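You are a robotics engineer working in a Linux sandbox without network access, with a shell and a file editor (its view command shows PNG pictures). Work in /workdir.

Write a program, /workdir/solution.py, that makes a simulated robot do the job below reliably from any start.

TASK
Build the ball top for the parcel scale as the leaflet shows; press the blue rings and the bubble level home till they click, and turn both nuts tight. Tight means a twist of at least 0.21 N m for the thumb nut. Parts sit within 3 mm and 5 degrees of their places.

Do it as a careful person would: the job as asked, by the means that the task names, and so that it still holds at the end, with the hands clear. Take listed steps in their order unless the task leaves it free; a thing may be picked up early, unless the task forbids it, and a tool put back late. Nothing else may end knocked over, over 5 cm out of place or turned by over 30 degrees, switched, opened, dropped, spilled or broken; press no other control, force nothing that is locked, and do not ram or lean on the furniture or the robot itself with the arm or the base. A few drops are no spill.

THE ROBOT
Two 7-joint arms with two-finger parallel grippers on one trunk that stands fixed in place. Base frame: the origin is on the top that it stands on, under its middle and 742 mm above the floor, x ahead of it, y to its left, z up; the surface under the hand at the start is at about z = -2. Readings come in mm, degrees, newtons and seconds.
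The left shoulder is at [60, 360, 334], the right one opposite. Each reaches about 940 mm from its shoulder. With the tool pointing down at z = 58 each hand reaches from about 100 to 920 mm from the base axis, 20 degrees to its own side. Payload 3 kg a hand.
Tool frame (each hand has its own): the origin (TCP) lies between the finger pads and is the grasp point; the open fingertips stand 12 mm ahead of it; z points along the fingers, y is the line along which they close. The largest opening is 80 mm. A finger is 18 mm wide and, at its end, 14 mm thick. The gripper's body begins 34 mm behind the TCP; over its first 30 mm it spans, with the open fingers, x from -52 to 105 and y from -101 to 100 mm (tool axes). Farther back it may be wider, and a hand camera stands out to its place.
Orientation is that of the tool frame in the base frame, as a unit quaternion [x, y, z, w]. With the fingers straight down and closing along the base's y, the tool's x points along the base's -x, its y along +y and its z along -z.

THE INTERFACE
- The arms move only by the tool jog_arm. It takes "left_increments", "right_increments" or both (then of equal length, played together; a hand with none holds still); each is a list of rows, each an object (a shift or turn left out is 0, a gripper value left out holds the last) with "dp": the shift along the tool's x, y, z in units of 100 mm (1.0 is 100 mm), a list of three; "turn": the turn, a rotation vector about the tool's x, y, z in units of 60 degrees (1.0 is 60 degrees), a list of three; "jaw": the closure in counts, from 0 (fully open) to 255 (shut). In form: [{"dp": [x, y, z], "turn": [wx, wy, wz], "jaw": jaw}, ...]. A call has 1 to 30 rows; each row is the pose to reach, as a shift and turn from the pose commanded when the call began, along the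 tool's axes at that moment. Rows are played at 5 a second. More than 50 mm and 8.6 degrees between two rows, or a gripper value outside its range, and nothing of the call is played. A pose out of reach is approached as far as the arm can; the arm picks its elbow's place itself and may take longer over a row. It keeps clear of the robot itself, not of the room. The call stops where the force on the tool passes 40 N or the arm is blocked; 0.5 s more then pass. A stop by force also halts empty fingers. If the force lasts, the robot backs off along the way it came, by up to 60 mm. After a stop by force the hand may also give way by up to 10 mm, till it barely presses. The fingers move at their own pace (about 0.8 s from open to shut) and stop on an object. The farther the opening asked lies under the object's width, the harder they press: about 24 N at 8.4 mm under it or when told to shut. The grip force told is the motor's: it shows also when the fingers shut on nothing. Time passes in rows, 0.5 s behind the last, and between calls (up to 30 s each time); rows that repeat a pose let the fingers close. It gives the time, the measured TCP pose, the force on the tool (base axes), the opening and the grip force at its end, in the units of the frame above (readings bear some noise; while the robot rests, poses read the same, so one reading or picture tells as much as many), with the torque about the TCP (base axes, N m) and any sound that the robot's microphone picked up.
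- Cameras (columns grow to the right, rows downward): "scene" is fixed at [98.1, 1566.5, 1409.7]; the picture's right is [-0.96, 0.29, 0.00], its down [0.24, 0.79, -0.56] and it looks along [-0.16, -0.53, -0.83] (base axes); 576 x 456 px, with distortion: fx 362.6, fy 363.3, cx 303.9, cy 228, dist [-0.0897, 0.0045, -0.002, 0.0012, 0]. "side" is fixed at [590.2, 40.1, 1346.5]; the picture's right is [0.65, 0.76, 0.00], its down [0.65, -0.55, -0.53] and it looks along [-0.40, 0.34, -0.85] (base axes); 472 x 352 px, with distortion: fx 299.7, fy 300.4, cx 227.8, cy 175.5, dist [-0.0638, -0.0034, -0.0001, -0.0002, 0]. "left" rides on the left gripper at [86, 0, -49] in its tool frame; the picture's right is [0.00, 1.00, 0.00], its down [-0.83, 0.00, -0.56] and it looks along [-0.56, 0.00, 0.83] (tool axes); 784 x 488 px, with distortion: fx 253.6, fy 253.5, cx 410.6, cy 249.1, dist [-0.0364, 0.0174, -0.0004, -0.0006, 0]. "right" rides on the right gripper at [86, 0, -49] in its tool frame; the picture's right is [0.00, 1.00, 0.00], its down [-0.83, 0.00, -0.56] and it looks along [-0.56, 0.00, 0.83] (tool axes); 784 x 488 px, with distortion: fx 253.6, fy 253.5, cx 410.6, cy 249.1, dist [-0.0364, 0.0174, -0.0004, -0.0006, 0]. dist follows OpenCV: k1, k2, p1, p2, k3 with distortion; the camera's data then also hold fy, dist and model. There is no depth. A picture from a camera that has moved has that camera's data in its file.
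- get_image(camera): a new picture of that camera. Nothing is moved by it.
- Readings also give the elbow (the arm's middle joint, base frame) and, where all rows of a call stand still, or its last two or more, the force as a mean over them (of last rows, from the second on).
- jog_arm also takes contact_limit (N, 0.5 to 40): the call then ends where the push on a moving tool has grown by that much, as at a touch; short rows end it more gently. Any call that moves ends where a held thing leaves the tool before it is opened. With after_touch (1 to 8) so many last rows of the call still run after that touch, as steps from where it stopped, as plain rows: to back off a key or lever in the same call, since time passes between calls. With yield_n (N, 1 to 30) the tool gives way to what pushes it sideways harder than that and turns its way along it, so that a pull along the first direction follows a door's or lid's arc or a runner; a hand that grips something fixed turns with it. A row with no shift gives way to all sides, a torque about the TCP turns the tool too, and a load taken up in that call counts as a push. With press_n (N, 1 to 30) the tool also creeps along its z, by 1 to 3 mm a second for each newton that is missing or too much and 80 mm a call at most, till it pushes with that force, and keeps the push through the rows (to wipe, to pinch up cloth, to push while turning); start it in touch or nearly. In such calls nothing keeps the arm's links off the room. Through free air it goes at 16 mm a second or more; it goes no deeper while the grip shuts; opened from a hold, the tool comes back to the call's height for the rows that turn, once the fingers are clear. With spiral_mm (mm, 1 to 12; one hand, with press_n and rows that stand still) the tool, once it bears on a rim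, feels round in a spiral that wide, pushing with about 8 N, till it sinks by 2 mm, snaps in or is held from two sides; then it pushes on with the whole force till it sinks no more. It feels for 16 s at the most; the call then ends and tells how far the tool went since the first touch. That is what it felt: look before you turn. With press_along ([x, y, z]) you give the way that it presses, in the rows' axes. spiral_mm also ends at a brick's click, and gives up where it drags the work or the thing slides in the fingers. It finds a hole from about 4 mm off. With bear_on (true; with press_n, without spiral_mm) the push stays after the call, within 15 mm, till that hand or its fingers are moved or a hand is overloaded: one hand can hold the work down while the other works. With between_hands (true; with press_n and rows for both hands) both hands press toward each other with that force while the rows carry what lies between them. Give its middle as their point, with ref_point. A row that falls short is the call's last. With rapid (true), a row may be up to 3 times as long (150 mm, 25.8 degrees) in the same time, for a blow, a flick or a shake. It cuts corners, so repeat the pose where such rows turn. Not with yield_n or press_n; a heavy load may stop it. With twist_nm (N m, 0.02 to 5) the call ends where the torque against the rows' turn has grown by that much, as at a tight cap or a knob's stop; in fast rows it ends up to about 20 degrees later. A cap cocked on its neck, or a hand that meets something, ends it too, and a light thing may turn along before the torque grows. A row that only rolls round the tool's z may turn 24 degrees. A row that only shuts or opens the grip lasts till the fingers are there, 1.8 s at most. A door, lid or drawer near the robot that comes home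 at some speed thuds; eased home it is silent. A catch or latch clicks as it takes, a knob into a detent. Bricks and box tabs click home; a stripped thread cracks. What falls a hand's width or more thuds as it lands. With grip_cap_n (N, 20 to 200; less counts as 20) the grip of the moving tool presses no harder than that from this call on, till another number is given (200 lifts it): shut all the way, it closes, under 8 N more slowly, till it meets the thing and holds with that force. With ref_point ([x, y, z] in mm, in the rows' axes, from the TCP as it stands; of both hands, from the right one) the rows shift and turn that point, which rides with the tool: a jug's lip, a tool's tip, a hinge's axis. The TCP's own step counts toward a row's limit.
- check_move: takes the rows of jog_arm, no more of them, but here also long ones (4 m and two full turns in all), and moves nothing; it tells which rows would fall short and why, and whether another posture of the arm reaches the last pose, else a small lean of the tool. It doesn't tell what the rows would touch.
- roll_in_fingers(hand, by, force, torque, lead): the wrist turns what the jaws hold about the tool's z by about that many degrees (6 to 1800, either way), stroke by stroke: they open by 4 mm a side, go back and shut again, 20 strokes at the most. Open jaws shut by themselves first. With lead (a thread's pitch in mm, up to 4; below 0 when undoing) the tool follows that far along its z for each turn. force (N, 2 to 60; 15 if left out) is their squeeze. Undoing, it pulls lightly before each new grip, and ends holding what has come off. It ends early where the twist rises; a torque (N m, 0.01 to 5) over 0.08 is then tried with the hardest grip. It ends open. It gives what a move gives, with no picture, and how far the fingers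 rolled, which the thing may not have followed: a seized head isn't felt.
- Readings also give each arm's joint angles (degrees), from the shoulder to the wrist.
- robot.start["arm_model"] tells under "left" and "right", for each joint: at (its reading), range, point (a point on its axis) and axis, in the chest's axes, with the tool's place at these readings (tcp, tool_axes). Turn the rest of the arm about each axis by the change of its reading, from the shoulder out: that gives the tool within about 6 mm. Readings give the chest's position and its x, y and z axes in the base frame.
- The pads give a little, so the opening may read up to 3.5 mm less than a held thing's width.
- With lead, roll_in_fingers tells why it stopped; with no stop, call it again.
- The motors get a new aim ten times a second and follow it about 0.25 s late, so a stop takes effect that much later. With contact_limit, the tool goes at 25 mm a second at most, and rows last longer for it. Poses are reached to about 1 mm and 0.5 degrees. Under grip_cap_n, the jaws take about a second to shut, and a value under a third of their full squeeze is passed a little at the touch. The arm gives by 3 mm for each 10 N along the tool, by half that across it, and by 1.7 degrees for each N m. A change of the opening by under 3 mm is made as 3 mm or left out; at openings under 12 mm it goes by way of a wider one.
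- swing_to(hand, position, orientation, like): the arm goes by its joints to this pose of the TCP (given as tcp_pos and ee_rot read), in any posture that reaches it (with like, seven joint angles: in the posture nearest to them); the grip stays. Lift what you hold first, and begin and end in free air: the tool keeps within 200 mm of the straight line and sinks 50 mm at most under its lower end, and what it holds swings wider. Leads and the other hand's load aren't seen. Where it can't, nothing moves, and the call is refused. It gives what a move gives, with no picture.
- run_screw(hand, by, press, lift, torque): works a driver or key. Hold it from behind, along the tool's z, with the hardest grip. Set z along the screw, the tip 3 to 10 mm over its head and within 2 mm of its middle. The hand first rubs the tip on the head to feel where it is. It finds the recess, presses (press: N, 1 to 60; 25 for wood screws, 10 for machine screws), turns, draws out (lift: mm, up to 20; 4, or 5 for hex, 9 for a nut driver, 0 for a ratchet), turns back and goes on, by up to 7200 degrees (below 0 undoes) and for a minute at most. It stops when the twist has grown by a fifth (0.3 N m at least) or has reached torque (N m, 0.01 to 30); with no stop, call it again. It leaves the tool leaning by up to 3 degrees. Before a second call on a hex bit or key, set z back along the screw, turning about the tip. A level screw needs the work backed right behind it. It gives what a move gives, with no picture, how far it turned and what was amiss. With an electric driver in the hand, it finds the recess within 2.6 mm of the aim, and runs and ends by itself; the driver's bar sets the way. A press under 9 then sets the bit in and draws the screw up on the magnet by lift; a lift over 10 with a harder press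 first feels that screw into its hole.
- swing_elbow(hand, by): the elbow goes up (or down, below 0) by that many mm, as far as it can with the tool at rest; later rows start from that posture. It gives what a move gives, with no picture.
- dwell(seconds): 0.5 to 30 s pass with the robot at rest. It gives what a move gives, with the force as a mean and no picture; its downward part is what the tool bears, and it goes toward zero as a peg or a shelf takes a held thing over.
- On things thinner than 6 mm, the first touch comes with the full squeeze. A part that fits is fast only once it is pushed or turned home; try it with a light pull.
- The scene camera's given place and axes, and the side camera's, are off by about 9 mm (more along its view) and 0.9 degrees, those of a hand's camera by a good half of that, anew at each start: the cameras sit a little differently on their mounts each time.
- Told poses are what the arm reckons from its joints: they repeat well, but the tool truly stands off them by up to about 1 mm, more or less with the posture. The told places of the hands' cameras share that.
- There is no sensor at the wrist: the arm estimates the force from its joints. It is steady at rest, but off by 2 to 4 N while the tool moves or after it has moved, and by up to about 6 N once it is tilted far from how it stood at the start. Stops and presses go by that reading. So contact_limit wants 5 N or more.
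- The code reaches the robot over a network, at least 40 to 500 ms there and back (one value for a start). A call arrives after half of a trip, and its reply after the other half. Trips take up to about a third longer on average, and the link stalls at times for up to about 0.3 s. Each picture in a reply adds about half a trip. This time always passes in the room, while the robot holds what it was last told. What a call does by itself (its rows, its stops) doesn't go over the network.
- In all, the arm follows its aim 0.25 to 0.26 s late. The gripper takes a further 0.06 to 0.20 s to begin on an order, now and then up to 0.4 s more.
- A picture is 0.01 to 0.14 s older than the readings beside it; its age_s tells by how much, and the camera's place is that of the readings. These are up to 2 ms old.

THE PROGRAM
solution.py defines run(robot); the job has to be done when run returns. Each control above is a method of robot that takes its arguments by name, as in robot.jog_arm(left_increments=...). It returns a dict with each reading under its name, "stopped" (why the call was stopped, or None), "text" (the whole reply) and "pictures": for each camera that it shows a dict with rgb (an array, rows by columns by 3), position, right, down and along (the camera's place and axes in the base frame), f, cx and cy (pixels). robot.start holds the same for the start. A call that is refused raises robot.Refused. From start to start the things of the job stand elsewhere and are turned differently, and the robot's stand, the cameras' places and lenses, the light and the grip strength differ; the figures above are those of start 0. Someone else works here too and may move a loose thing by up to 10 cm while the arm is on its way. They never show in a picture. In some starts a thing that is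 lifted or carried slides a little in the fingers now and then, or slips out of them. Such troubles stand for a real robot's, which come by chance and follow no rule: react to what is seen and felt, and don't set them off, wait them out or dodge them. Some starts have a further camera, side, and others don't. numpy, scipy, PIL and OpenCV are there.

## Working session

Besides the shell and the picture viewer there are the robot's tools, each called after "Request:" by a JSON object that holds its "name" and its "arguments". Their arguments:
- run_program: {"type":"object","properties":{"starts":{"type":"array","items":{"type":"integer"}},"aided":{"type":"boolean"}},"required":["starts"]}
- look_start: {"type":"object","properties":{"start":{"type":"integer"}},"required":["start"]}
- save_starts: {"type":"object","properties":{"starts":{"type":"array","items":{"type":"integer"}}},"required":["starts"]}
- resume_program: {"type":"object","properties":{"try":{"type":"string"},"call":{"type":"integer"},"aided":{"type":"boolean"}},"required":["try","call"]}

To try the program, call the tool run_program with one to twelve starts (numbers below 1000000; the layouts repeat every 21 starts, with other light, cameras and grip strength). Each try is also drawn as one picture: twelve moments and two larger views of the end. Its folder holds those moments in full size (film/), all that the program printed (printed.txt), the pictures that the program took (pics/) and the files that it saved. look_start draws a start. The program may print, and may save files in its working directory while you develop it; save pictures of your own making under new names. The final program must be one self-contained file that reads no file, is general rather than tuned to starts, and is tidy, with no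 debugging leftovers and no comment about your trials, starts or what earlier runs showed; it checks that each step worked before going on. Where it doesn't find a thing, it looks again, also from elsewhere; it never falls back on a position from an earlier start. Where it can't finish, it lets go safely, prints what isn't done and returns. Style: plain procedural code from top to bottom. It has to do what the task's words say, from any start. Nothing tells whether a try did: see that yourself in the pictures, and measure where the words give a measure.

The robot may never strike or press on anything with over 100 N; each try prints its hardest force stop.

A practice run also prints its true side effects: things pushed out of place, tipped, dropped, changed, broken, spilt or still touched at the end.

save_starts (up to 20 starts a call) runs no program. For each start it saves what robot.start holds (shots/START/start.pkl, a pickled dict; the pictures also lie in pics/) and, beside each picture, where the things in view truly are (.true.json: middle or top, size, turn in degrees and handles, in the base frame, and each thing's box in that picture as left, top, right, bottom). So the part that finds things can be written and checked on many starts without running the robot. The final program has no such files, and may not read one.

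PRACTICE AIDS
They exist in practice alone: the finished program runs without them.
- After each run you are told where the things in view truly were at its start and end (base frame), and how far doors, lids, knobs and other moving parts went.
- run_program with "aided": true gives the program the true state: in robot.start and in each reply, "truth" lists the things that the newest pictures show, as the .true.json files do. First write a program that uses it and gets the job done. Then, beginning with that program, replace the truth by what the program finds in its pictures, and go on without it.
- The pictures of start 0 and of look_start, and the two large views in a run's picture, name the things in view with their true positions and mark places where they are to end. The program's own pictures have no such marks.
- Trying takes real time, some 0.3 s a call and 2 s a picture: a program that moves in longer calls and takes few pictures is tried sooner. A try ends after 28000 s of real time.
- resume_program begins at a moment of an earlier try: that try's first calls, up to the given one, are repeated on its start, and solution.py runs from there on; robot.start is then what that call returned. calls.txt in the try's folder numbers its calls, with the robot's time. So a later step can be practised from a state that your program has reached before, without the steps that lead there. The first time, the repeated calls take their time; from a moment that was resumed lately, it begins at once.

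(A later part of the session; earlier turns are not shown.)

```bash
cd /workdir && cat src/30_motion.py src/60_parts.py
```

```text
# ---------------------------------------------------------------- motion

def jaw_counts(opening):
    return int(np.clip(round(255 * (1 - opening / 80)), 0, 255))


def play(w, hand, rows, **options):
    """Plays rows, keeps track of the commanded pose and tells whether they all ran."""
    place, axes = w.aim[hand]
    w.reading = w.robot.jog_arm(**{hand + "_increments": rows}, **options)
    w.clicked |= any(sound in str(w.reading.get("heard")) for sound in ("snap", "click"))
    whole = not w.reading["stopped"] and "out of reach" not in w.reading["text"]
    shift = axes @ np.array(rows[-1].get("dp", (0, 0, 0))) * 100
    if whole and "press_n" not in options:
        w.aim[hand] = place + shift, axes @ turn(np.array(rows[-1].get("turn", (0, 0, 0))) * 60)
    elif "on the row's line" in w.reading["text"] and "twist_nm" not in options:
        w.aim[hand] = place + unit(shift) * (unit(shift) @ (pose_of(w, hand)[0] - place)), axes
    else:
        w.aim[hand] = pose_of(w, hand)
    return whole


def move(w, hand, place, axes=None, speed=150.0, opening=None, **options):
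    """Goes straight to a pose, at a speed in mm a second."""
    while True:
        start, start_axes = w.aim[hand]
        shift = start_axes.T @ (place - start)
        twist = np.zeros(3) if axes is None else turn_vector(start_axes.T @ axes)
        count = int(max(np.linalg.norm(shift) * 5 / speed, np.linalg.norm(twist) / 8)) + 1
        rows = [{"dp": (shift * k / count / 100).tolist(), "turn": (twist * k / count / 60).tolist()}
                for k in range(1, min(count, 30) + 1)]
        if opening is not None:
            rows[0]["jaw"] = jaw_counts(opening)
        whole = play(w, hand, rows, **options)
        if count <= 30 or not whole:
            return whole


def shift_by(w, hand, shift, **options):
    return move(w, hand, w.aim[hand][0] + shift, **options)


def steer(w, hand, place, axes, **options):
    """Like move, but makes up for how far the tool now stands off its commanded pose."""
    (aimed, aimed_axes), (told, told_axes) = w.aim[hand], pose_of(w, hand)
    return move(w, hand, place + aimed - told, aimed_axes @ told_axes.T @ axes, **options)


def set_opening(w, hand, opening):
    play(w, hand, [{"jaw": jaw_counts(opening)}])
    return w.reading[hand + "_opening"]


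def swing_leg(w, hand, joints, splits=3):
    """Swings straight to a posture, in shorter legs if the robot refuses; tells whether the tool got there."""
    origins, frames = link_frames(hand, joints)
    try:
        w.reading = w.robot.swing_to(hand=hand, position=origins[0, 6].tolist(), like=joints.tolist(),
                                     orientation=Rotation.from_matrix(frames[0, 6]).as_quat().tolist())
    except w.robot.Refused:
        halves = (joints_of(w, hand) + joints) / 2, joints
        return splits > 0 and all(swing_leg(w, hand, stop, splits - 1) for stop in halves)
    w.aim[hand] = pose_of(w, hand) if w.reading["stopped"] else (origins[0, 6], frames[0, 6])
    return not w.reading["stopped"]


def short_legs(w, hand, way, outline):
    """Cuts the legs of a way that pass near tall things into short ones, from which the arm can't stray far."""
    stops = []
    for start, end in zip([joints_of(w, hand), *way], way):
        origins, frames = link_frames(hand, np.linspace(start, end, 20))
        points = origins[:, 6:] + outline @ frames[:, 6].transpose(0, 2, 1)
        near = (w.arm_map[1][cells(points)] > np.maximum(points[..., 2] - w.bench, 200)).any()
        stops.extend(np.linspace(start, end, 2 + near * int(np.abs(end - start).max() / 30))[1:])
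    return stops


def swing(w, hand, goal):
    """Swings the arm, with whatever it holds, to a posture; tells whether it got there."""
    for attempt in range(4):
        outline = np.vstack([hand_outline(w.reading[hand + "_opening"]), w.load[hand]])
        way = find_way(w, hand, goal, outline, detour=attempt > 1)
        if way is None:
            break
        way = short_legs(w, hand, way, outline)
        for stop, joints in enumerate(way, 1):
            if not swing_leg(w, hand, joints):
                break
            if stop == len(way):
                return True
            planned, taken = link_frames(hand, [joints, joints_of(w, hand)])[0]
            if np.abs(planned - taken).max() > 60:
                break
        if w.reading["stopped"]:
            break
    w.dead_ends[hand].append(goal)
    return False


def park(w, hand):
    posture = rest_posture(w, hand)
    return np.abs(joints_of(w, hand) - posture).max() < 15 or swing(w, hand, posture)


def look_at(w, hand, spot, height, yaw, slant=12.0):
    """Takes a picture of a spot on the bench from that height, facing about along yaw; None if out of reach."""
    options = [(yaw + a, s) for a in (0, 20, -20, 45, -45, 80, -80, 125, -125, 180) for s in (slant, 0, 22, 36)]
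    axes = np.array([tool_axes(y, CAMERA_SLANT - 8 - s) for y, s in options])
    sight = np.array([turn([0, 0, y]) @ [np.tan(np.radians(s)), 0, -1] for y, s in options])
    places = np.array([spot[0], spot[1], w.bench]) - height * sight - axes @ CAMERA_IN_TOOL
    usable = np.flatnonzero(hand_room(w, places, axes, np.vstack([hand_outline(80), w.load[hand]])) >= 4)
    if not len(usable):
        return None
    index, joints = find_postures(w, hand, places[usable], axes[usable], seeds=6)
    cost = rate_postures(w, hand, joints)[1]
    cost += (np.abs(np.array(options) - [yaw, slant]) @ [1 / 30, 1 / 12])[usable[index]]
    for k in np.argsort(cost)[:min(4, np.isfinite(cost).sum())]:
        if swing(w, hand, joints[k]):
            return take_picture(w, hand)
    return None


# ---------------------------------------------------------------- finding the parts

def ramp(values, none, full):
    return np.clip((values - none) / (full - none), 0, 1)


def glint_score(views, chart, z):
    """How steadily a small bright glint shows at height z; a ball has one from every side."""
    score, total = 0, 0.05
    for view in views:
        size = 2 * int(2600 / (camera_pose(view)[0][2] - z)) + 3
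        grey = np.float32(view.rgb).min(2)
        glint = cv2.morphologyEx(grey, cv2.MORPH_TOPHAT, np.ones((size, size)))
        glint, weight = flatten(view, chart, z, ramp(glint, 15, 50) * ramp(grey, 120, 170))
        near = cv2.dilate(glint, cv2.getStructuringElement(cv2.MORPH_ELLIPSE, (5, 5)))
        body = band_mean(flatten(view, chart, z, grey)[0], chart, 5, 9)
        alone = ramp(band_mean(glint, chart, 8, 14), 0.35, 0.1) * ramp(body, 175, 150) * ramp(body, 55, 80)
        score, total = score + weight * near * alone, total + weight
    return cv2.GaussianBlur(score / total, (0, 0), 1.2)


def part_score(kind, views, chart, base):
    """For each cell, from 0 to 1, how much it looks as if a round part stood there on that base height."""
    if kind == "ball":
        return np.max([glint_score(views, chart, base + z) for z in (19, 25)], 0)
    if kind in LYING or kind in STRAYS:
        return 1
    colour, edges, _ = blend(views, chart, base + KINDS[kind].height)
    grey = colour.mean(2) + 8
    red, green, blue = np.moveaxis(colour, 2, 0) / grey
    plain = ramp(np.ptp(colour, axis=2) / grey, 0.4, 0.2)
    if kind.endswith("ring"):
        tint = ramp(blue - red, 0.15, 0.4)
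        shape = np.minimum(circle_score(edges, chart, 11.3), circle_score(edges, chart, 20))
        return shape * band_mean(tint, chart, 13, 18) * ramp(band_mean(tint, chart, 0, 5), 1.0, 0.7)
    if kind == "nut":
        face = band_mean(grey, chart, 5, 11)
        dark = ramp(face / band_mean(grey, chart, 18, 23), 1.0, 0.8) * ramp(face, 120, 95)
        even = ramp(band_mean(np.abs(edges), chart, 6.5, 11), 0.58, 0.36)
        holed = ramp(band_mean(grey, chart, 0, 3) / face, 1.15, 1.0)
        return circle_score(edges, chart, 14.3) * dark * even * holed * band_mean(plain, chart, 0, 12)
    if kind == "upturned nut":
        return band_mean(ramp(green - blue, 0.2, 0.4), chart, 4.5, 8) * band_mean(plain, chart, 10.5, 13.5)
    if kind == "level":
        tint = ramp(green - blue, 0.1, 0.25) * ramp(green - red, -0.05, 0.02)
        return band_mean(tint, chart, 2, 6) * (1 - band_mean(tint, chart, 11, 16))
    collar = np.minimum(circle_score(edges, chart, 13), circle_score(edges, chart, 16.5))
    flange = circle_score(blend(views, chart, base + 23)[1], chart, 19)
    metal = ramp(band_mean(grey, chart, 13.5, 16) / band_mean(grey, chart, 22, 26), 0.7, 0.9)
    return (collar + np.minimum(collar, flange)) / 1.5 * metal * band_mean(plain, chart, 0, 17) ** 3


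def bar_poses(views, chart, base):
    """The poses of the long orange patches of about the bar's size."""
    colour = blend(views, chart, base + 20)[0]
    red, green, blue = np.moveaxis(colour, 2, 0) / (colour.mean(2) + 8)
    orange = cv2.morphologyEx(np.uint8((red - blue > 0.6) & (green - blue > 0.15)), cv2.MORPH_CLOSE, np.ones((5, 5)))
    for outline in cv2.findContours(orange.T.copy(), cv2.RETR_EXTERNAL, cv2.CHAIN_APPROX_NONE)[0]:
        middle, sides, yaw = cv2.minAreaRect(outline)
        if abs(max(sides) * chart.step - 2 * BAR_HALF) < 45 and 10 < min(sides) * chart.step < 60:
            middle = chart.points[0, 0] + np.array(middle) * chart.step
            yield np.array([*middle, base, yaw + 90 * (sides[0] < sides[1]), 0])


def lying_contour(kind, eye):
    """The rims and flanks that show of a round part on its side; a cup's polish adds streaks along it."""
    pose, stack = LYING[kind]
    eye = (eye - pose[:3]) @ pose_axes(pose)
    pieces = [circle((0, 0, z), radius, int(8 + 2 * radius)) for radius, *ends in stack for z in set(ends)]
    for radius, bottom, top in stack:
        graze = np.degrees(np.arccos(radius / max(np.hypot(*eye[:2]), radius)))
        angles = [-graze, graze] + [-30, -10, 10, 30] * (kind == "fallen cup")
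        for flank in turn(np.outer(heading(eye) + np.array(angles), UP))[..., 0] * radius:
            pieces.append(line(flank + bottom * UP, flank + top * UP, int(top - bottom) // 2))
    contour = np.vstack(pieces)
    x, y, z = (contour[:, :1] + unit(eye - contour[:, :1]) * np.arange(1, 30)[:, None]).T
    hidden = [(np.hypot(x, y) < radius - 0.1) & (z > bottom) & (z < top) for radius, bottom, top in stack]
    return placed(contour[~np.any(hidden, (0, 1))], pose)


def part_contour(kind, eye):
    """The edges of a part that show from the eye, in the part's own frame."""
    if kind in LYING:
        return lying_contour(kind, eye)
    if KINDS[kind].length:
        top, foot = (rectangle((BAR_HALF, KINDS[kind].radius), z, (30, 12)) for z in (KINDS[kind].height, 0))
        return np.vstack([top[np.abs(facing(top, eye) - 0.1) > 0.1], foot[facing(foot, eye) > 0.05]]
                         + [circle((x, 0, 26), 3.5, 16) for x in (-BAR_HOLE, BAR_HOLE) if kind == "bar"])
    if kind == "ball":
        sight = unit(eye - 12.5 * UP)
        across = unit(np.cross(sight, [1, 0, 0]))
        return circle((0, 0, 0), 12.55) @ np.array([across, np.cross(sight, across), sight]) + [12.5 * UP, 0 * UP]
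    rims = [(circle((0, 0, z), radius, int(8 + 2 * radius)), half) for radius, z, half in KINDS[kind].rims]
    return np.vstack([rim[half * facing(rim, eye) >= 0.25 * (half > 0)] for rim, half in rims])


def fit_part(kind, views, pose, spread, reaches):
    return fit_pose(views, lambda eye: part_contour(kind, eye), pose, spread, reaches)


def likeliest_shift(kind, views, pose, shifts, spread):
    return best_shift(views, lambda eye: part_contour(kind, eye), pose, shifts, spread)


def footprint(kind, pose, points, margin=0.0):
    """Which of the points on the bench a part covers."""
    local = np.abs((points - pose[:2]) @ turn([0, 0, pose[3]])[:2, :2])
    if KINDS[kind].length:
        return (local < [KINDS[kind].length / 2 + margin, KINDS[kind].radius + margin]).all(-1)
    return np.hypot(local[..., 0], local[..., 1]) < KINDS[kind].radius + margin


def ball_rise(views, pose):
    """How far a ball lies over its supposed base, from where the lines of sight through its glint meet."""
    chart, normal, pull = make_chart(pose, 10, 0.5), 0.01 * np.eye(3), np.zeros(3)
    for view in views:
        rgb, weight = flatten(view, chart, pose[2] + GLINT_HEIGHT)
        grey = rgb.min(2).ravel()
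        glint = np.average(chart.points.reshape(-1, 2), 0, np.maximum(2 * grey - grey.max() - np.median(grey), 1e-9))
        sight = unit(camera_pose(view)[0] - pose[:3])
        across = weight.min() * (np.eye(3) - np.outer(sight, sight))
        normal, pull = normal + across, pull + across[:, :2] @ (glint - pose[:2])
    return np.clip(np.linalg.solve(normal, pull)[2], 0, 9)


def sight_of(view, pose):
    """How well a picture shows a place; about 1 from 300 mm above it."""
    return flatten(view, make_chart(pose, 20, 2.5), pose[2], view.clear)[1].mean()


def greenness(views, point):
    """How much greener than blue a point looks in the picture where it does so most."""
    return max(sample(view.rgb, project(view, point[None, None]))[0, 0] @ [0, 1, -1] for view in views)


def measure_part(kind, views, pose, score):
    """A part with its pose, from the pictures that show it best, and scored anew by how well its contour fits."""
    if kind in STRAYS:
        return SimpleNamespace(kind=kind, pose=pose, score=score)
    sights = np.array([sight_of(view, pose) for view in views])
    near = [views[k] for k in np.argsort(-sights)[:8 if kind == "ball" else 5] if sights[k] >= sights.max() / 8]
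    if kind == "ball":
        pose = likeliest_shift(kind, near, pose + [0, 0, ball_rise(near, pose), 0, 0], shift_grid(6, 6, 0), 5)[0]
    elif kind == "bar":
        shifts = (shift_grid(16, 10, 16, step=2) + 16 * UP) @ pose_axes(pose).T
        tried = [(shape, *likeliest_shift(shape, near, pose + [0, 0, 0, 0, tilt], shifts, 20))
                 for shape in ("bar", "fallen bar") for tilt in range(-18, 19, 6)]
        fits = [(shape, fit_part(shape, near, guess, (4, 4, 4, 6, 6), (4, 3, 2, 2))[0])
                for shape, guess, _ in sorted(tried, key=lambda found: -found[2])[:6]]
        kind, pose = max(fits, key=lambda found: likeliest_shift(found[0], near, found[1], np.zeros((1, 3)), 1)[1])
    elif kind in LYING:
        shifts = shift_grid(KINDS[kind].radius + 1, KINDS[kind].radius + 1, 0, step=1)
        tried = [likeliest_shift(kind, near, pose + [0, 0, 0, yaw, 0], shifts, 60) for yaw in range(0, 360, 12)]
        pose = fit_part(kind, near, max(tried, key=lambda found: found[1])[0], (2, 2, 1, 10, 0.01), (2, 2))[0]
    else:
        pose = fit_part(kind, near, pose, (4, 4, 1, 6, 0.01), (3, 2, 2))[0]
    fit = likeliest_shift(kind, near[:5], pose, shift_grid(1, 1, 0), 5)[1]
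    if kind == "fallen level":
        foot, top = placed(placed(line((0, 0, -10), (0, 0, 30), 2), LYING[kind][0]), pose)[:, 0]
        if greenness(near, foot) > greenness(near, top):
            pose = np.array([*(foot + top - pose[:3])[:2], pose[2], pose[3] + 180, 0])
    score = fit if kind.endswith("bar") else 3.6 * fit if kind == "fallen cup" else 0.35 * score + 0.9 * fit
    return SimpleNamespace(kind=kind, pose=pose, score=score)


def spot_parts(w, kind, views, chart, base, likely, count):
    """The likeliest parts of a kind on the likely cells of a chart; after a drop they may lie another way up."""
    if kind == "bar":
        rough = [(pose, 1) for pose in bar_poses(views, chart, base)]
    else:
        places, scores = peaks(part_score(kind, views, chart, base) * likely, chart, 1.4 * KINDS[kind].radius, count + 4)
        rough = [(np.array([*place, base, 0, 0]), score) for place, score in zip(places, scores)]
    shapes = [kind, LOOKALIKES[kind]] if kind in LOOKALIKES and kind.split()[-1] in w.dropped else [kind]
    found = [max((measure_part(shape, views, pose, score) for shape in shapes),
                 key=lambda part: part.score + 0.07 * (part.kind == kind))
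             for pose, score in rough if score > LEAST_SCORE]
    w.robot.note("   spotted", kind, round(base), [(*p[:2].round().tolist(), round(float(s), 2)) for p, s in rough if s > 0.3], [(p.kind, p.pose.round().tolist(), round(float(p.score), 2)) for p in found]) if (" " in kind or kind in w.dropped) and rough and rough[0][1] > 0.3 else 0
    found = [part for part in found if part.score > (LEAST_FALLEN_SCORE if kind in TUMBLED else LEAST_SCORE)]
    return sorted(found, key=lambda part: -part.score)[:count]


def masked(w, views, heights, lowest):
    return [SimpleNamespace(**{**vars(view), "clear": view.clear * clear_sight(w, view, heights, lowest)})
            for view in views]


def texture(w, views, chart, base):
    """For each cell just over the bench or the platter, past all known parts: its shade, its edges and if it shows."""
    sums, total = 0, 1e-6
    for view in masked(w, views, grow(work_heights(w, w.parts), 3), base + 1):
        rgb, weight = flatten(view, chart, w.bench + base + 10)
        sums, total = sums + weight * [rgb.min(2), np.abs(edge_field(rgb, 4))], total + weight
    return *(sums / total), total > 0.08


def note_backdrop(w, views, base):
    """Keeps the darkest and lightest shade and the edges that each cell has with no part on it."""
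    shade, edges, seen = texture(w, views, make_chart(w.platter, 170 if base else 720, 1.25), base)
    near, wide = np.ones((3, 3)), np.ones((31, 31))
    edges = np.where(seen, cv2.dilate(edges, near), cv2.dilate(cv2.erode(edges, np.ones((2, 2))), wide))
    shades = cv2.erode(np.where(seen, shade, 0), near), cv2.dilate(np.where(seen, shade, 255), near)
    w.backdrops[base] = w.platter, np.dstack([*shades, edges.clip(0.08)]).astype(np.float16)


def novelty(w, views, chart, base):
    """For each cell of the bench or the platter, from 0 to 1, how much it looks as if something new lay there."""
    (platter, backdrop), (shade, edges, seen) = w.backdrops[base], texture(w, views, chart, base)
    now = w.platter if base else platter
    offsets = (chart.points - now[:2]) @ turn([0, 0, now[3] - platter[3]])[:2, :2]
    darkest, lightest, known = np.moveaxis(sample(backdrop, offsets[..., ::-1] / 1.25 + len(backdrop) // 2), 2, 0)
    fresh = np.maximum(ramp(edges - 1.3 * known, 0, 0.5), ramp(np.maximum(darkest - shade, shade - lightest), 45, 70))
    clutter = np.maximum(w.room - 11, grow(w.room * (w.room < 100) * (grow(w.tall, 15) == 0), 9))
    fresh *= seen & (known > 0) & (clutter[cells(chart.points)] < 14)
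    return cv2.morphologyEx(cv2.morphologyEx(fresh, cv2.MORPH_OPEN, np.ones((3, 3))), cv2.MORPH_CLOSE, np.ones((13, 13)))


def misses(w, part):
    """How often picking up has failed at a part's place."""
    return sum(np.linalg.norm(place - part.pose[:3]) < 8 for place in w.misses)


def missing(w, kind):
    """How many parts of a kind are neither built in nor surely located."""
    sure = [part for part in w.parts if misses(w, part) < 2]
    return max(len(KINDS[kind].spots) - sum(part.kind.endswith(kind) for part in sure + w.built), 0)


def list_parts(w, views, middle, reach):
    """Renews the list of the loose parts round a place: on the bench, and else fallen over or onto the platter."""
    chart = make_chart(middle, reach + 25, 1.25)
    free = (w.room[cells(chart.points)] < 70) & (np.abs(chart.points - middle[:2]).max(2) < reach)
    for x, y, z, radius in FIXED_SPHERES[FIXED_SPHERES[:, 2] < 50]:
        free &= np.linalg.norm(chart.points - [x, y], axis=2) > radius + 24
    w.parts = [part for part in w.parts
               if np.abs(part.pose[:2] - middle[:2]).max() > reach - KINDS[part.kind].length / 2
               or misses(w, part) > 1 or sum(sight_of(view, part.pose) for view in views) < 1]
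    for part in w.parts:
        free &= ~footprint(part.kind, part.pose, chart.points, 8)
    for part in w.built:
        free &= ~footprint(part.kind, seat_pose(w, part.kind, part.spot), chart.points, 12 * (part.kind == "nut"))
    beside = masked(w, views, work_heights(w, []), 24) if w.dropped else views
    for shapes in (UPRIGHT, TUMBLED, STRAYS) if w.dropped else [UPRIGHT]:
        for base, kind in product((0, PLATTER_TOP), shapes):
            count = missing(w, kind.split()[-1])
            if not count:
                continue
            likely = free & (platter_footprint(w, chart.points, 0) if base else ~platter_footprint(w, chart.points, 8))
            if w.backdrops and (base or kind not in UPRIGHT):
                fresh = band_mean(novelty(w, views, chart, base), chart, 0, KINDS[kind].radius)
                likely = likely * (fresh if kind in STRAYS else ramp(fresh, 0.1, 0.7))
            for part in spot_parts(w, kind, views if base else beside, chart, w.bench + base, likely, count):
                if not any(np.linalg.norm(other.pose[:3] - part.pose[:3]) < 15 for other in w.parts):
                    w.parts.append(part)
                free &= ~footprint(part.kind, part.pose, chart.points, 8)


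def work_heights(w, loose):
    """A height map of the platter with all that is built in, and of some loose parts."""
    points = map_points()
    heights = PLATTER_TOP * platter_footprint(w, points, 1)
    for stud in STUDS:
        heights[np.linalg.norm(points - on_platter(w, stud)[:2], axis=2) < 5] = STUD_TOP
    for part in w.built:
        part.pose = seat_pose(w, part.kind, part.spot)
    for part in loose + w.built:
        covered = footprint(part.kind, part.pose, points, 1)
        heights[covered] = np.maximum(heights[covered], part.pose[2] - w.bench + KINDS[part.kind].height)
    return heights


def note_obstacles(w, but=None):
    """Renews the height map from the room, the robot's body, the platter and all the parts but one."""
    heights = np.maximum(w.room, work_heights(w, [part for part in w.parts if part is not but])).clip(2.5)
    points = map_points()
    for x, y, length, width, rounding, top in BODY_BLOCKS:
        heights[np.linalg.norm((np.abs(points - [x, y]) - [length, width]).clip(0), axis=2) < rounding] = top - w.bench
    set_obstacles(w, heights)
```

```bash
cd /workdir && cat src/70_pick.py
```

```text
# ---------------------------------------------------------------- picking up

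def make_hold(kind, hand, pose, tool):
    """How a part at that pose lies in a hand at that pose."""
    place, axes = tool
    return SimpleNamespace(kind=kind, hand=hand, offset=(pose[:3] - place) @ axes, axes=axes.T @ pose_axes(pose),
                           width=KINDS[kind].width)


def held_pose(hold, tool):
    along = (tool[1] @ hold.axes)[:, 0]
    return np.array([*(tool[0] + tool[1] @ hold.offset), heading(along), -np.degrees(np.arcsin(along[2]))])


def tool_for(hold, base, yaw):
    """The tool's pose that has the held part upright with its base at that place."""
    axes = turn([0, 0, yaw]) @ hold.axes.T
    return base - axes @ hold.offset, axes


def tip_depth(axes):
    """How far the fingers' lowest corner lies under the TCP."""
    return FINGERTIP * abs(axes[2, 2]) + 9 * abs(axes[2, 0])


def base_height(w, hold):
    return held_pose(hold, pose_of(w, hold.hand))[2] - w.bench


def part_outline(kind):
    """Points round a part, in its own frame."""
    middles, radius = np.arange(-100, 101, 10) if kind.endswith("bar") else [0], KINDS[kind].radius + 2
    return np.vstack([circle((x, 0, z), radius, 8)[:, 0] for x in middles for z in (0, KINDS[kind].height)])


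def note_load(w, hold):
    w.load[hold.hand] = hold.offset + part_outline(hold.kind) @ hold.axes.T


def release_height(hold):
    """How low the part's base is taken: to its seat, but a ball only till the fingertips are near the cup's rim."""
    place, axes = tool_for(hold, np.zeros(3), 0)
    return KINDS["ball"].entry + 1.8 - place[2] + tip_depth(axes) if hold.kind == "ball" else KINDS[hold.kind].seat


def plan_setting(w, hold, spot):
    """From which side to bring a held part to its spot, or None."""
    yaws = np.arange(0, 360, 180 if hold.kind == "bar" else 10)
    base = on_platter(w, spot, release_height(hold))
    places, axes = map(np.array, zip(*(tool_for(hold, base, w.platter[3] + yaw) for yaw in yaws)))
    off_middle = np.linalg.norm((places + axes @ CAMERA_IN_TOOL - w.platter[:3])[:, :2], axis=1)
    plan = best_pose(w, hold.hand, places, axes, (off_middle / 150) ** 2, KINDS[hold.kind].width + 9,
                     KINDS[hold.kind].entry + HOVER - release_height(hold), unwound=hold.kind == "nut")
    if plan:
        plan.yaw, plan.hold = yaws[plan.index], hold
    return plan


def plain_grasps(kind, pitch):
    """Grasps as rows of the TCP's x, y and z from the part's base, the hand's roll and its yaw.

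    A lying part is taken with the wrist toward its top, and a fallen bar so that one end is free for the other hand.
    """
    yaws, slides = range(0, 360, 10), [0]
    if kind.endswith("bar"):
        yaws, slides = (0, 180), range(-96, 97 if kind == "bar" else -23, 24)
    if kind in LYING:
        yaws = [180 * (pitch < 0)]
    height = KINDS[kind].grip - FINGERTIP + tip_depth(tool_axes(0, pitch))
    return np.array([(slide, 0, height, 0, yaw) for slide in slides for yaw in yaws])


def roomiest_grasps(w, part, pitch, opening):
    """Varies each plain grasp bit by bit to gain room; gives the grasps, their tool poses and what the changes cost."""
    kind, plain = KINDS[part.kind], plain_grasps(part.kind, pitch)[:, None]
    most = np.array((4, opening / 2 - kind.radius - 3) + ((6, 12, 0) if kind.length else (3, 5, 8)))
    most[2] += kind.radius / 2 * (part.kind in STRAYS)
    limits = np.array([-most * [1, 1, 0, 1, 1], most])
    limits[int(pitch > 0), 0] += np.clip(pitch / 6, -5.5, 5.5)
    grasps, count = plain[:, 0], 500 // len(plain)
    for _ in range(10):
        changes = w.random.standard_cauchy((len(plain), count, 5)) / 3 * (w.random.random((len(plain), count, 5)) < 0.4)
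        changes[:, 0] = 0
        changes = np.clip(grasps[:, None] - plain + changes * most, *limits)
        grasps = (plain + changes).reshape(-1, 5)
        costs = (np.abs(plain[..., 0]) / 12 + np.abs(changes) @ [1, 0.25, 0.5, 0.4, 0.01]).ravel()
        frames = pose_axes(part.pose) @ turn(np.outer(grasps[:, 4], UP))
        places = part.pose[:3] + (frames @ grasps[:, :3, None])[..., 0]
        axes = frames @ turn(np.outer(grasps[:, 3], [1, 0, 0])) @ tool_axes(0, pitch)
        for between in np.arange(kind.radius + 8, opening, 15) if part.kind in STRAYS else ():
            costs += intrusions(w, places, axes, hand_outline(between)[:FINGER_POINTS], 0)[0]
        best = (costs + cramp(w, places, axes, opening)).reshape(-1, count).argmin(1) + count * np.arange(len(plain))
        grasps = grasps[best]
    return grasps, places[best], axes[best], costs[best]


def plan_grasp(w, part, hand, pitch):
    """The best way for a hand to grasp a part with that pitch, or None; other openings may gain room."""
    radius, best, lowest = KINDS[part.kind].radius, None, COLLISION
    for opening, extra in ((2 * radius + 12, 0), (2 * radius + 6, 1.5), (80, 2)):
        if best and best.cost < extra + 2.5 or np.linalg.norm(part.pose[:3] - shoulder(hand)) > 1000:
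            break
        grasps, places, axes, costs = roomiest_grasps(w, part, pitch, opening)
        totals = costs + extra + cramp(w, places, axes, opening)
        costs, lowest = np.where(totals < lowest, costs + extra, np.inf), np.minimum(lowest, totals)
        plan = best_pose(w, hand, places, axes, costs, opening, LIFT, roundabout=True)
        if plan and (not best or plan.cost < best.cost):
            best, centred = plan, grasps[plan.index, :3] * [1, 0, 1]
            best.hold = make_hold(part.kind, hand, np.zeros(5), (centred, tool_axes(0, pitch)))
            best.dbg = grasps[plan.index].round().astype(int), 0, [hand_room(w, best.place[None], best.axes[None], o, b)[0] for o, b in zip(np.split(hand_outline(opening), [FINGER_POINTS]), (0, .3))], best.out.round()
    return best


def choose_grasp(w, part, spot):
    """The best grasp of either hand; it is direct if the part can go to its spot without being put down first."""
    note_obstacles(w, but=part)
    best = None
    for hand in (w.main, OTHER[w.main]):
        for pitch in KINDS[part.kind].pitches:
            extra = abs(pitch) / 3 + 4 * (hand != w.main) + 26 * (part.kind in LYING and not pitch)
            plan = None if best and best.cost < extra + 0.5 else plan_grasp(w, part, hand, pitch)
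            if plan:
                setting = spot and abs(pitch) <= KINDS[part.kind].lean and plan_setting(w, plan.hold, spot)
                plan.part, plan.direct = part, bool(setting)
                plan.cost += extra + (max(setting.cost - 3, 0) if plan.direct else 10)
                best = plan if not best or plan.cost < best.cost else best
    note_obstacles(w)
    return best


def use_hand(w, hand):
    """Gets the other arm out of the way, and measures this hand's camera mount on the platter if that's still due."""
    park(w, OTHER[hand])
    if not w.mount[hand][3:].any():
        set_opening(w, hand, 80)
        bearing = heading(w.platter[:3] - shoulder(hand))
        views = [look_at(w, hand, w.platter, height, bearing + yaw, 22)
                 for height, yaw in ((330, 0), (240, -30), (240, 30))]
        views = list(filter(None, views))
        if views:
            measure_mount(views)
            fit_platter(w, views, w.platter, (0.5, 0.5, 0.5, 0.1, 0.001), calibrate=True)


def approach(w, plan):
    """Brings the open hand to the top of a plan's retreat; tells whether it got there."""
    use_hand(w, plan.hand)
    set_opening(w, plan.hand, plan.opening)
    return swing(w, plan.hand, plan.joints)


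def spot_again(w, part, view):
    """The pose of a part in a close picture, or None if it isn't about where it was.

    A grazing view can't tell how far off the part is, so that is left as it was.
    """
    pose = part.pose
    if part.kind in STRAYS:
        return pose
    if KINDS[part.kind].length:
        pose, fit = likeliest_shift(part.kind, [view], pose, shift_grid(5, 5, 0), 3)
        pose, share = fit_part(part.kind, [view], pose, (3, 3, 1, 2, 0.01), (5, 3, 2))
        w.robot.note("   seen again", part.kind, round(share, 2), round(fit, 2), pose - part.pose)
        return pose if (fit > 0.12 if part.kind in LYING else share > 0.6) else None
    score = part_score(part.kind, [view], make_chart(pose, 35, 1.25), pose[2])[22:35, 22:35].max()
    pose, fit = likeliest_shift(part.kind, [view], pose, shift_grid(7, 7, 0), 0.5 if part.kind == "ball" else 3)
    if part.kind != "ball":
        pose = fit_part(part.kind, [view], pose, (2, 2, 0.5, 0.01, 0.01), (2, 2))[0]
    w.robot.note("   seen again", part.kind, round(score, 2), round(fit, 2), pose[:3] - part.pose[:3])
    sight = unit(pose[:3] - camera_pose(view)[0])
    grazing = sight[2] > -0.5
    if grazing:
        pose[:2] -= unit(sight[:2]) * (unit(sight[:2]) @ (pose - part.pose)[:2])
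    return pose if fit + score / 2 > (0.42 if part.kind == "ball" or grazing else 0.7) else None


def feel_down(w, hand, depth, speed=12.0, force=6):
    """Lowers the hand slowly; tells whether it went all the way without meeting that force."""
    return shift_by(w, hand, -depth * UP, speed=speed, contact_limit=force)


def grip(w, hand):
    play(w, hand, [{"jaw": 255}] * 2)
    return w.reading[hand + "_opening"]


def holding(w, hold):
    least, most = (8, 50) if hold.kind in STRAYS else (hold.width - 9, hold.width + 4)
    return least < w.reading[hold.hand + "_opening"] < most and "left the tool" not in w.reading["text"]


def let_go(w, hand, opening):
    play(w, hand, [{"jaw": jaw_counts(opening)}] * 3)
    w.load[hand] = np.zeros((0, 3))


def withdraw(w, plan):
    """Takes the hand out along its planned retreat."""
    corner = np.append(w.aim[plan.hand][0][:2], max(plan.place[2] + plan.lift, w.aim[plan.hand][0][2]))
    for place in (corner, plan.place + plan.out)[:1 + plan.out[:2].any()]:
        move(w, plan.hand, place, speed=80 if plan.lift <= LIFT else 40)
        if "left the tool" in w.reading["text"]:
            move(w, plan.hand, place, speed=40)


def reach_in(w, grasp, place, axes):
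    """Lowers the open hand round a part, by feel where it is among things; tells whether it got there."""
    hand, outline = grasp.hand, place + hand_outline(grasp.opening) @ axes.T
    if grasp.lift < LIFT:
        free = grasp.lift - 8
        move(w, hand, place + grasp.lift * UP, axes, speed=25, contact_limit=10)
    else:
        free = (np.maximum(w.hand_maps[2][cells(outline)], 27) + w.bench - outline[:, 2]).max()
        free = min(free + 5, LIFT - 10)
        move(w, hand, place + (free + 8) * UP, axes, speed=80)
    if not w.reading["stopped"] and steer(w, hand, place + free * UP, axes, speed=30):
        feel_down(w, hand, pose_of(w, hand)[0][2] - place[2], speed=16)
    if pose_of(w, hand)[0][2] < place[2] - 0.7:
        shift_by(w, hand, 1.2 * UP)
    return np.linalg.norm(pose_of(w, hand)[0] - place) < 4.5


def enter_gap(w, grasp):
    """Takes the hand down between tall things by feel, clear of the wall if it touches that; tells whether it did."""
    hand, top = grasp.hand, grasp.place + grasp.lift * UP
    if not steer(w, hand, top, grasp.axes, speed=8, contact_limit=10):
        shift_by(w, hand, np.append(-1.5 * w.wall[0], 0))
    return np.linalg.norm(pose_of(w, hand)[0] - top) < 7 and feel_down(w, hand, grasp.lift - LIFT, speed=16, force=12)


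def pick_up(w, part, grasp):
    """Looks at the part from close above, grasps it and lifts it; gives how it is held, or None."""
    hand, hold, place = grasp.hand, grasp.hold, grasp.place
    near = grasp.lift <= LIFT or enter_gap(w, grasp)
    pose = spot_again(w, part, take_picture(w, hand)) if near else None
    if pose is not None:
        swivel = turn([0, 0, pose[3] - part.pose[3]])
        place, axes, part.pose = pose[:3] + swivel @ (place - part.pose[:3]), swivel @ grasp.axes, pose
        backward = np.linspace(place, grasp.place, 6)
        near = reach_in(w, grasp, backward[guard_depth(backward, axes, grasp.opening).clip(-1).argmin()], axes)
    if pose is None or not near:
        w.dead_ends[hand].append(grasp.joints)
        withdraw(w, grasp)
        return None
    width = grip(w, hand)
    if part.kind in STRAYS:
        hold.width = width
    if part.kind in STANDING_CUPS:
        if width > KINDS["cup"].width + 4:
            let_go(w, hand, grasp.opening)
            shift_by(w, hand, 2.5 * UP)
            width = grip(w, hand)
        hold.kind = min(STANDING_CUPS, key=lambda kind: abs(KINDS[kind].width - width))
    hold.offset += (place - pose_of(w, hand)[0]) @ axes * [1, 0, 1]
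    if holding(w, hold):
        w.parts = [other for other in w.parts if other is not part]
        note_load(w, hold)
        note_obstacles(w)
    else:
        let_go(w, hand, grasp.opening)
    withdraw(w, grasp)
    return hold if holding(w, hold) else None


def plain_hold(kind, hand, pitch=0, slide=0):
    return make_hold(kind, hand, np.zeros(5), (np.array([slide, 0, KINDS[kind].grip]), tool_axes(0, pitch)))


def plain_setting(w, kind, spot):
    """How either hand can best set a part of that kind on its spot, or None."""
    for pitch in (pitch for pitch in KINDS[kind].pitches if abs(pitch) <= KINDS[kind].lean):
        plans = list(filter(None, (plan_setting(w, plain_hold(kind, hand, pitch), spot) for hand in SIDE)))
        if plans:
            return min(plans, key=lambda plan: plan.cost + 3 * (plan.hand != w.main))
    return None


def put_down(w, hold, taker):
    """Sets a held part on a free patch of the bench within easy reach of the taker; tells whether it did."""
    hand, spots = hold.hand, make_chart(w.platter, 400, 25).points.reshape(-1, 2)
    spots = spots[(spots @ w.wall[0] > w.front) & ~w.reserved[cells(spots)]]
    place, axes = tool_for(hold, np.zeros(3), 0)
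    spots = np.c_[spots, np.full(len(spots), w.bench + max(1, 6 + tip_depth(axes) - place[2]))]
    tools = [tool_for(hold, spots, yaw) for yaw in range(0, 360, 30)]
    places, axes = np.vstack([tool[0] for tool in tools]), np.repeat([tool[1] for tool in tools], len(spots), 0)
    costs = 4.0 * (len(MARGINS) - hand_room(w, places + 2 * UP, axes, w.load[hand], below=0)) ** 2
    if hold.kind in LYING:
        costs += cramp(w, places, axes @ hold.axes @ tool_axes(0, 46), hold.width + 9).clip(max=12)
    costs += w.random.random(len(places)) + np.linalg.norm(places - w.aim[hand][0], axis=1) / 150
    costs += sum(((np.linalg.norm(places - shoulder(each), axis=1) - 540) / 130) ** 2 for each in (hand, taker))
    plan = best_pose(w, hand, places, axes, np.where(costs < 30, costs, np.inf), hold.width + 9, LIFT)
    if not plan or not swing(w, hand, plan.joints):
        return False
    move(w, hand, plan.place + 15 * UP, plan.axes, speed=80)
    feel_down(w, hand, plan.place[2] + 14 - tip_depth(plan.axes) - w.bench)
    if not holding(w, hold):
        return False
    x, y, _, yaw, _ = held_pose(hold, pose_of(w, hand))
    w.parts.append(SimpleNamespace(kind=hold.kind, pose=np.array([x, y, w.bench, yaw, 0]), score=2))
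    let_go(w, hand, hold.width + 9)
    withdraw(w, plan)
    note_obstacles(w)
    return True


def reckon_upright(w, hold):
    """Reckons a part that lay on its side as upright in the hand, so that the hand pitches over to put it down."""
    pose, pitch = LYING[hold.kind][0], np.degrees(np.arcsin(hold.axes[0, 2]))
    axes = tool_axes(0, np.clip(pitch - np.sign(pitch) * pose[4], -30, 46)).T
    hold.offset = hold.offset + hold.axes @ (pose[:3] - pose[0] * pose_axes(pose)[:, 2]) + pose[0] * axes[:, 2]
    hold.kind, hold.axes = hold.kind.split()[-1], axes
    note_load(w, hold)


def hand_over(w, hold, kind):
    """Holds a fallen bar or an upturned part out sideways, and takes it by its top with the other hand."""
    giver, taker = hold.hand, OTHER[hold.hand]
    places = np.array(list(product((260, 320), (-100, 0, 100), (200, 290, 380))), float)
    sideways = np.repeat([turn([-90 * SIDE[giver], 0, 0]) @ TOOL_DOWN], len(places), 0)
    both_hands = np.vstack([w.load[giver], shift_grid(120, 80, 280, step=40)])
    cramped = len(MARGINS) - hand_room(w, places, sideways, both_hands)
    offer = best_pose(w, giver, places, sideways, np.abs(places[:, 1:]).sum(1) / 100 + 5 * cramped, 80, 10)
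    if not offer or not swing(w, giver, offer.joints):
        return hold
    place, axes = pose_of(w, giver)
    along, across, top = (axes @ hold.axes).T
    middle = place + axes @ hold.offset + KINDS[hold.kind].height / 2 * top
    taken = plain_hold(kind, taker, slide=(along @ (middle - place) - 115) * (kind == "bar"))
    ways = [(-along, np.sign(across[2]) * across)] if kind == "bar" else [(across, -top), (-across, -top)]
    axes = np.array([np.c_[x, np.cross(z, x), z] @ taken.axes.T for x, z in ways])
    grasps = middle - axes @ (taken.offset + KINDS[kind].height / 2 * taken.axes[:, 2])
    plan = best_pose(w, taker, grasps - 100 * axes[:, :, 2] - 10 * UP, axes, np.zeros(len(axes)), 60, 10)
    set_opening(w, taker, 60)
    if plan and swing(w, taker, plan.joints):
        move(w, taker, grasps[plan.index], speed=20, contact_limit=10)
        got = np.linalg.norm(pose_of(w, taker)[0] - grasps[plan.index]) < 3 and grip(w, taker) and holding(w, taken)
        hold = taken if got else hold
        note_load(w, hold)
        let_go(w, OTHER[hold.hand], 60)
        shift_by(w, OTHER[hold.hand], -100 * w.aim[OTHER[hold.hand]][1][:, 2], speed=80)
    park(w, OTHER[hold.hand])
    return hold
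```

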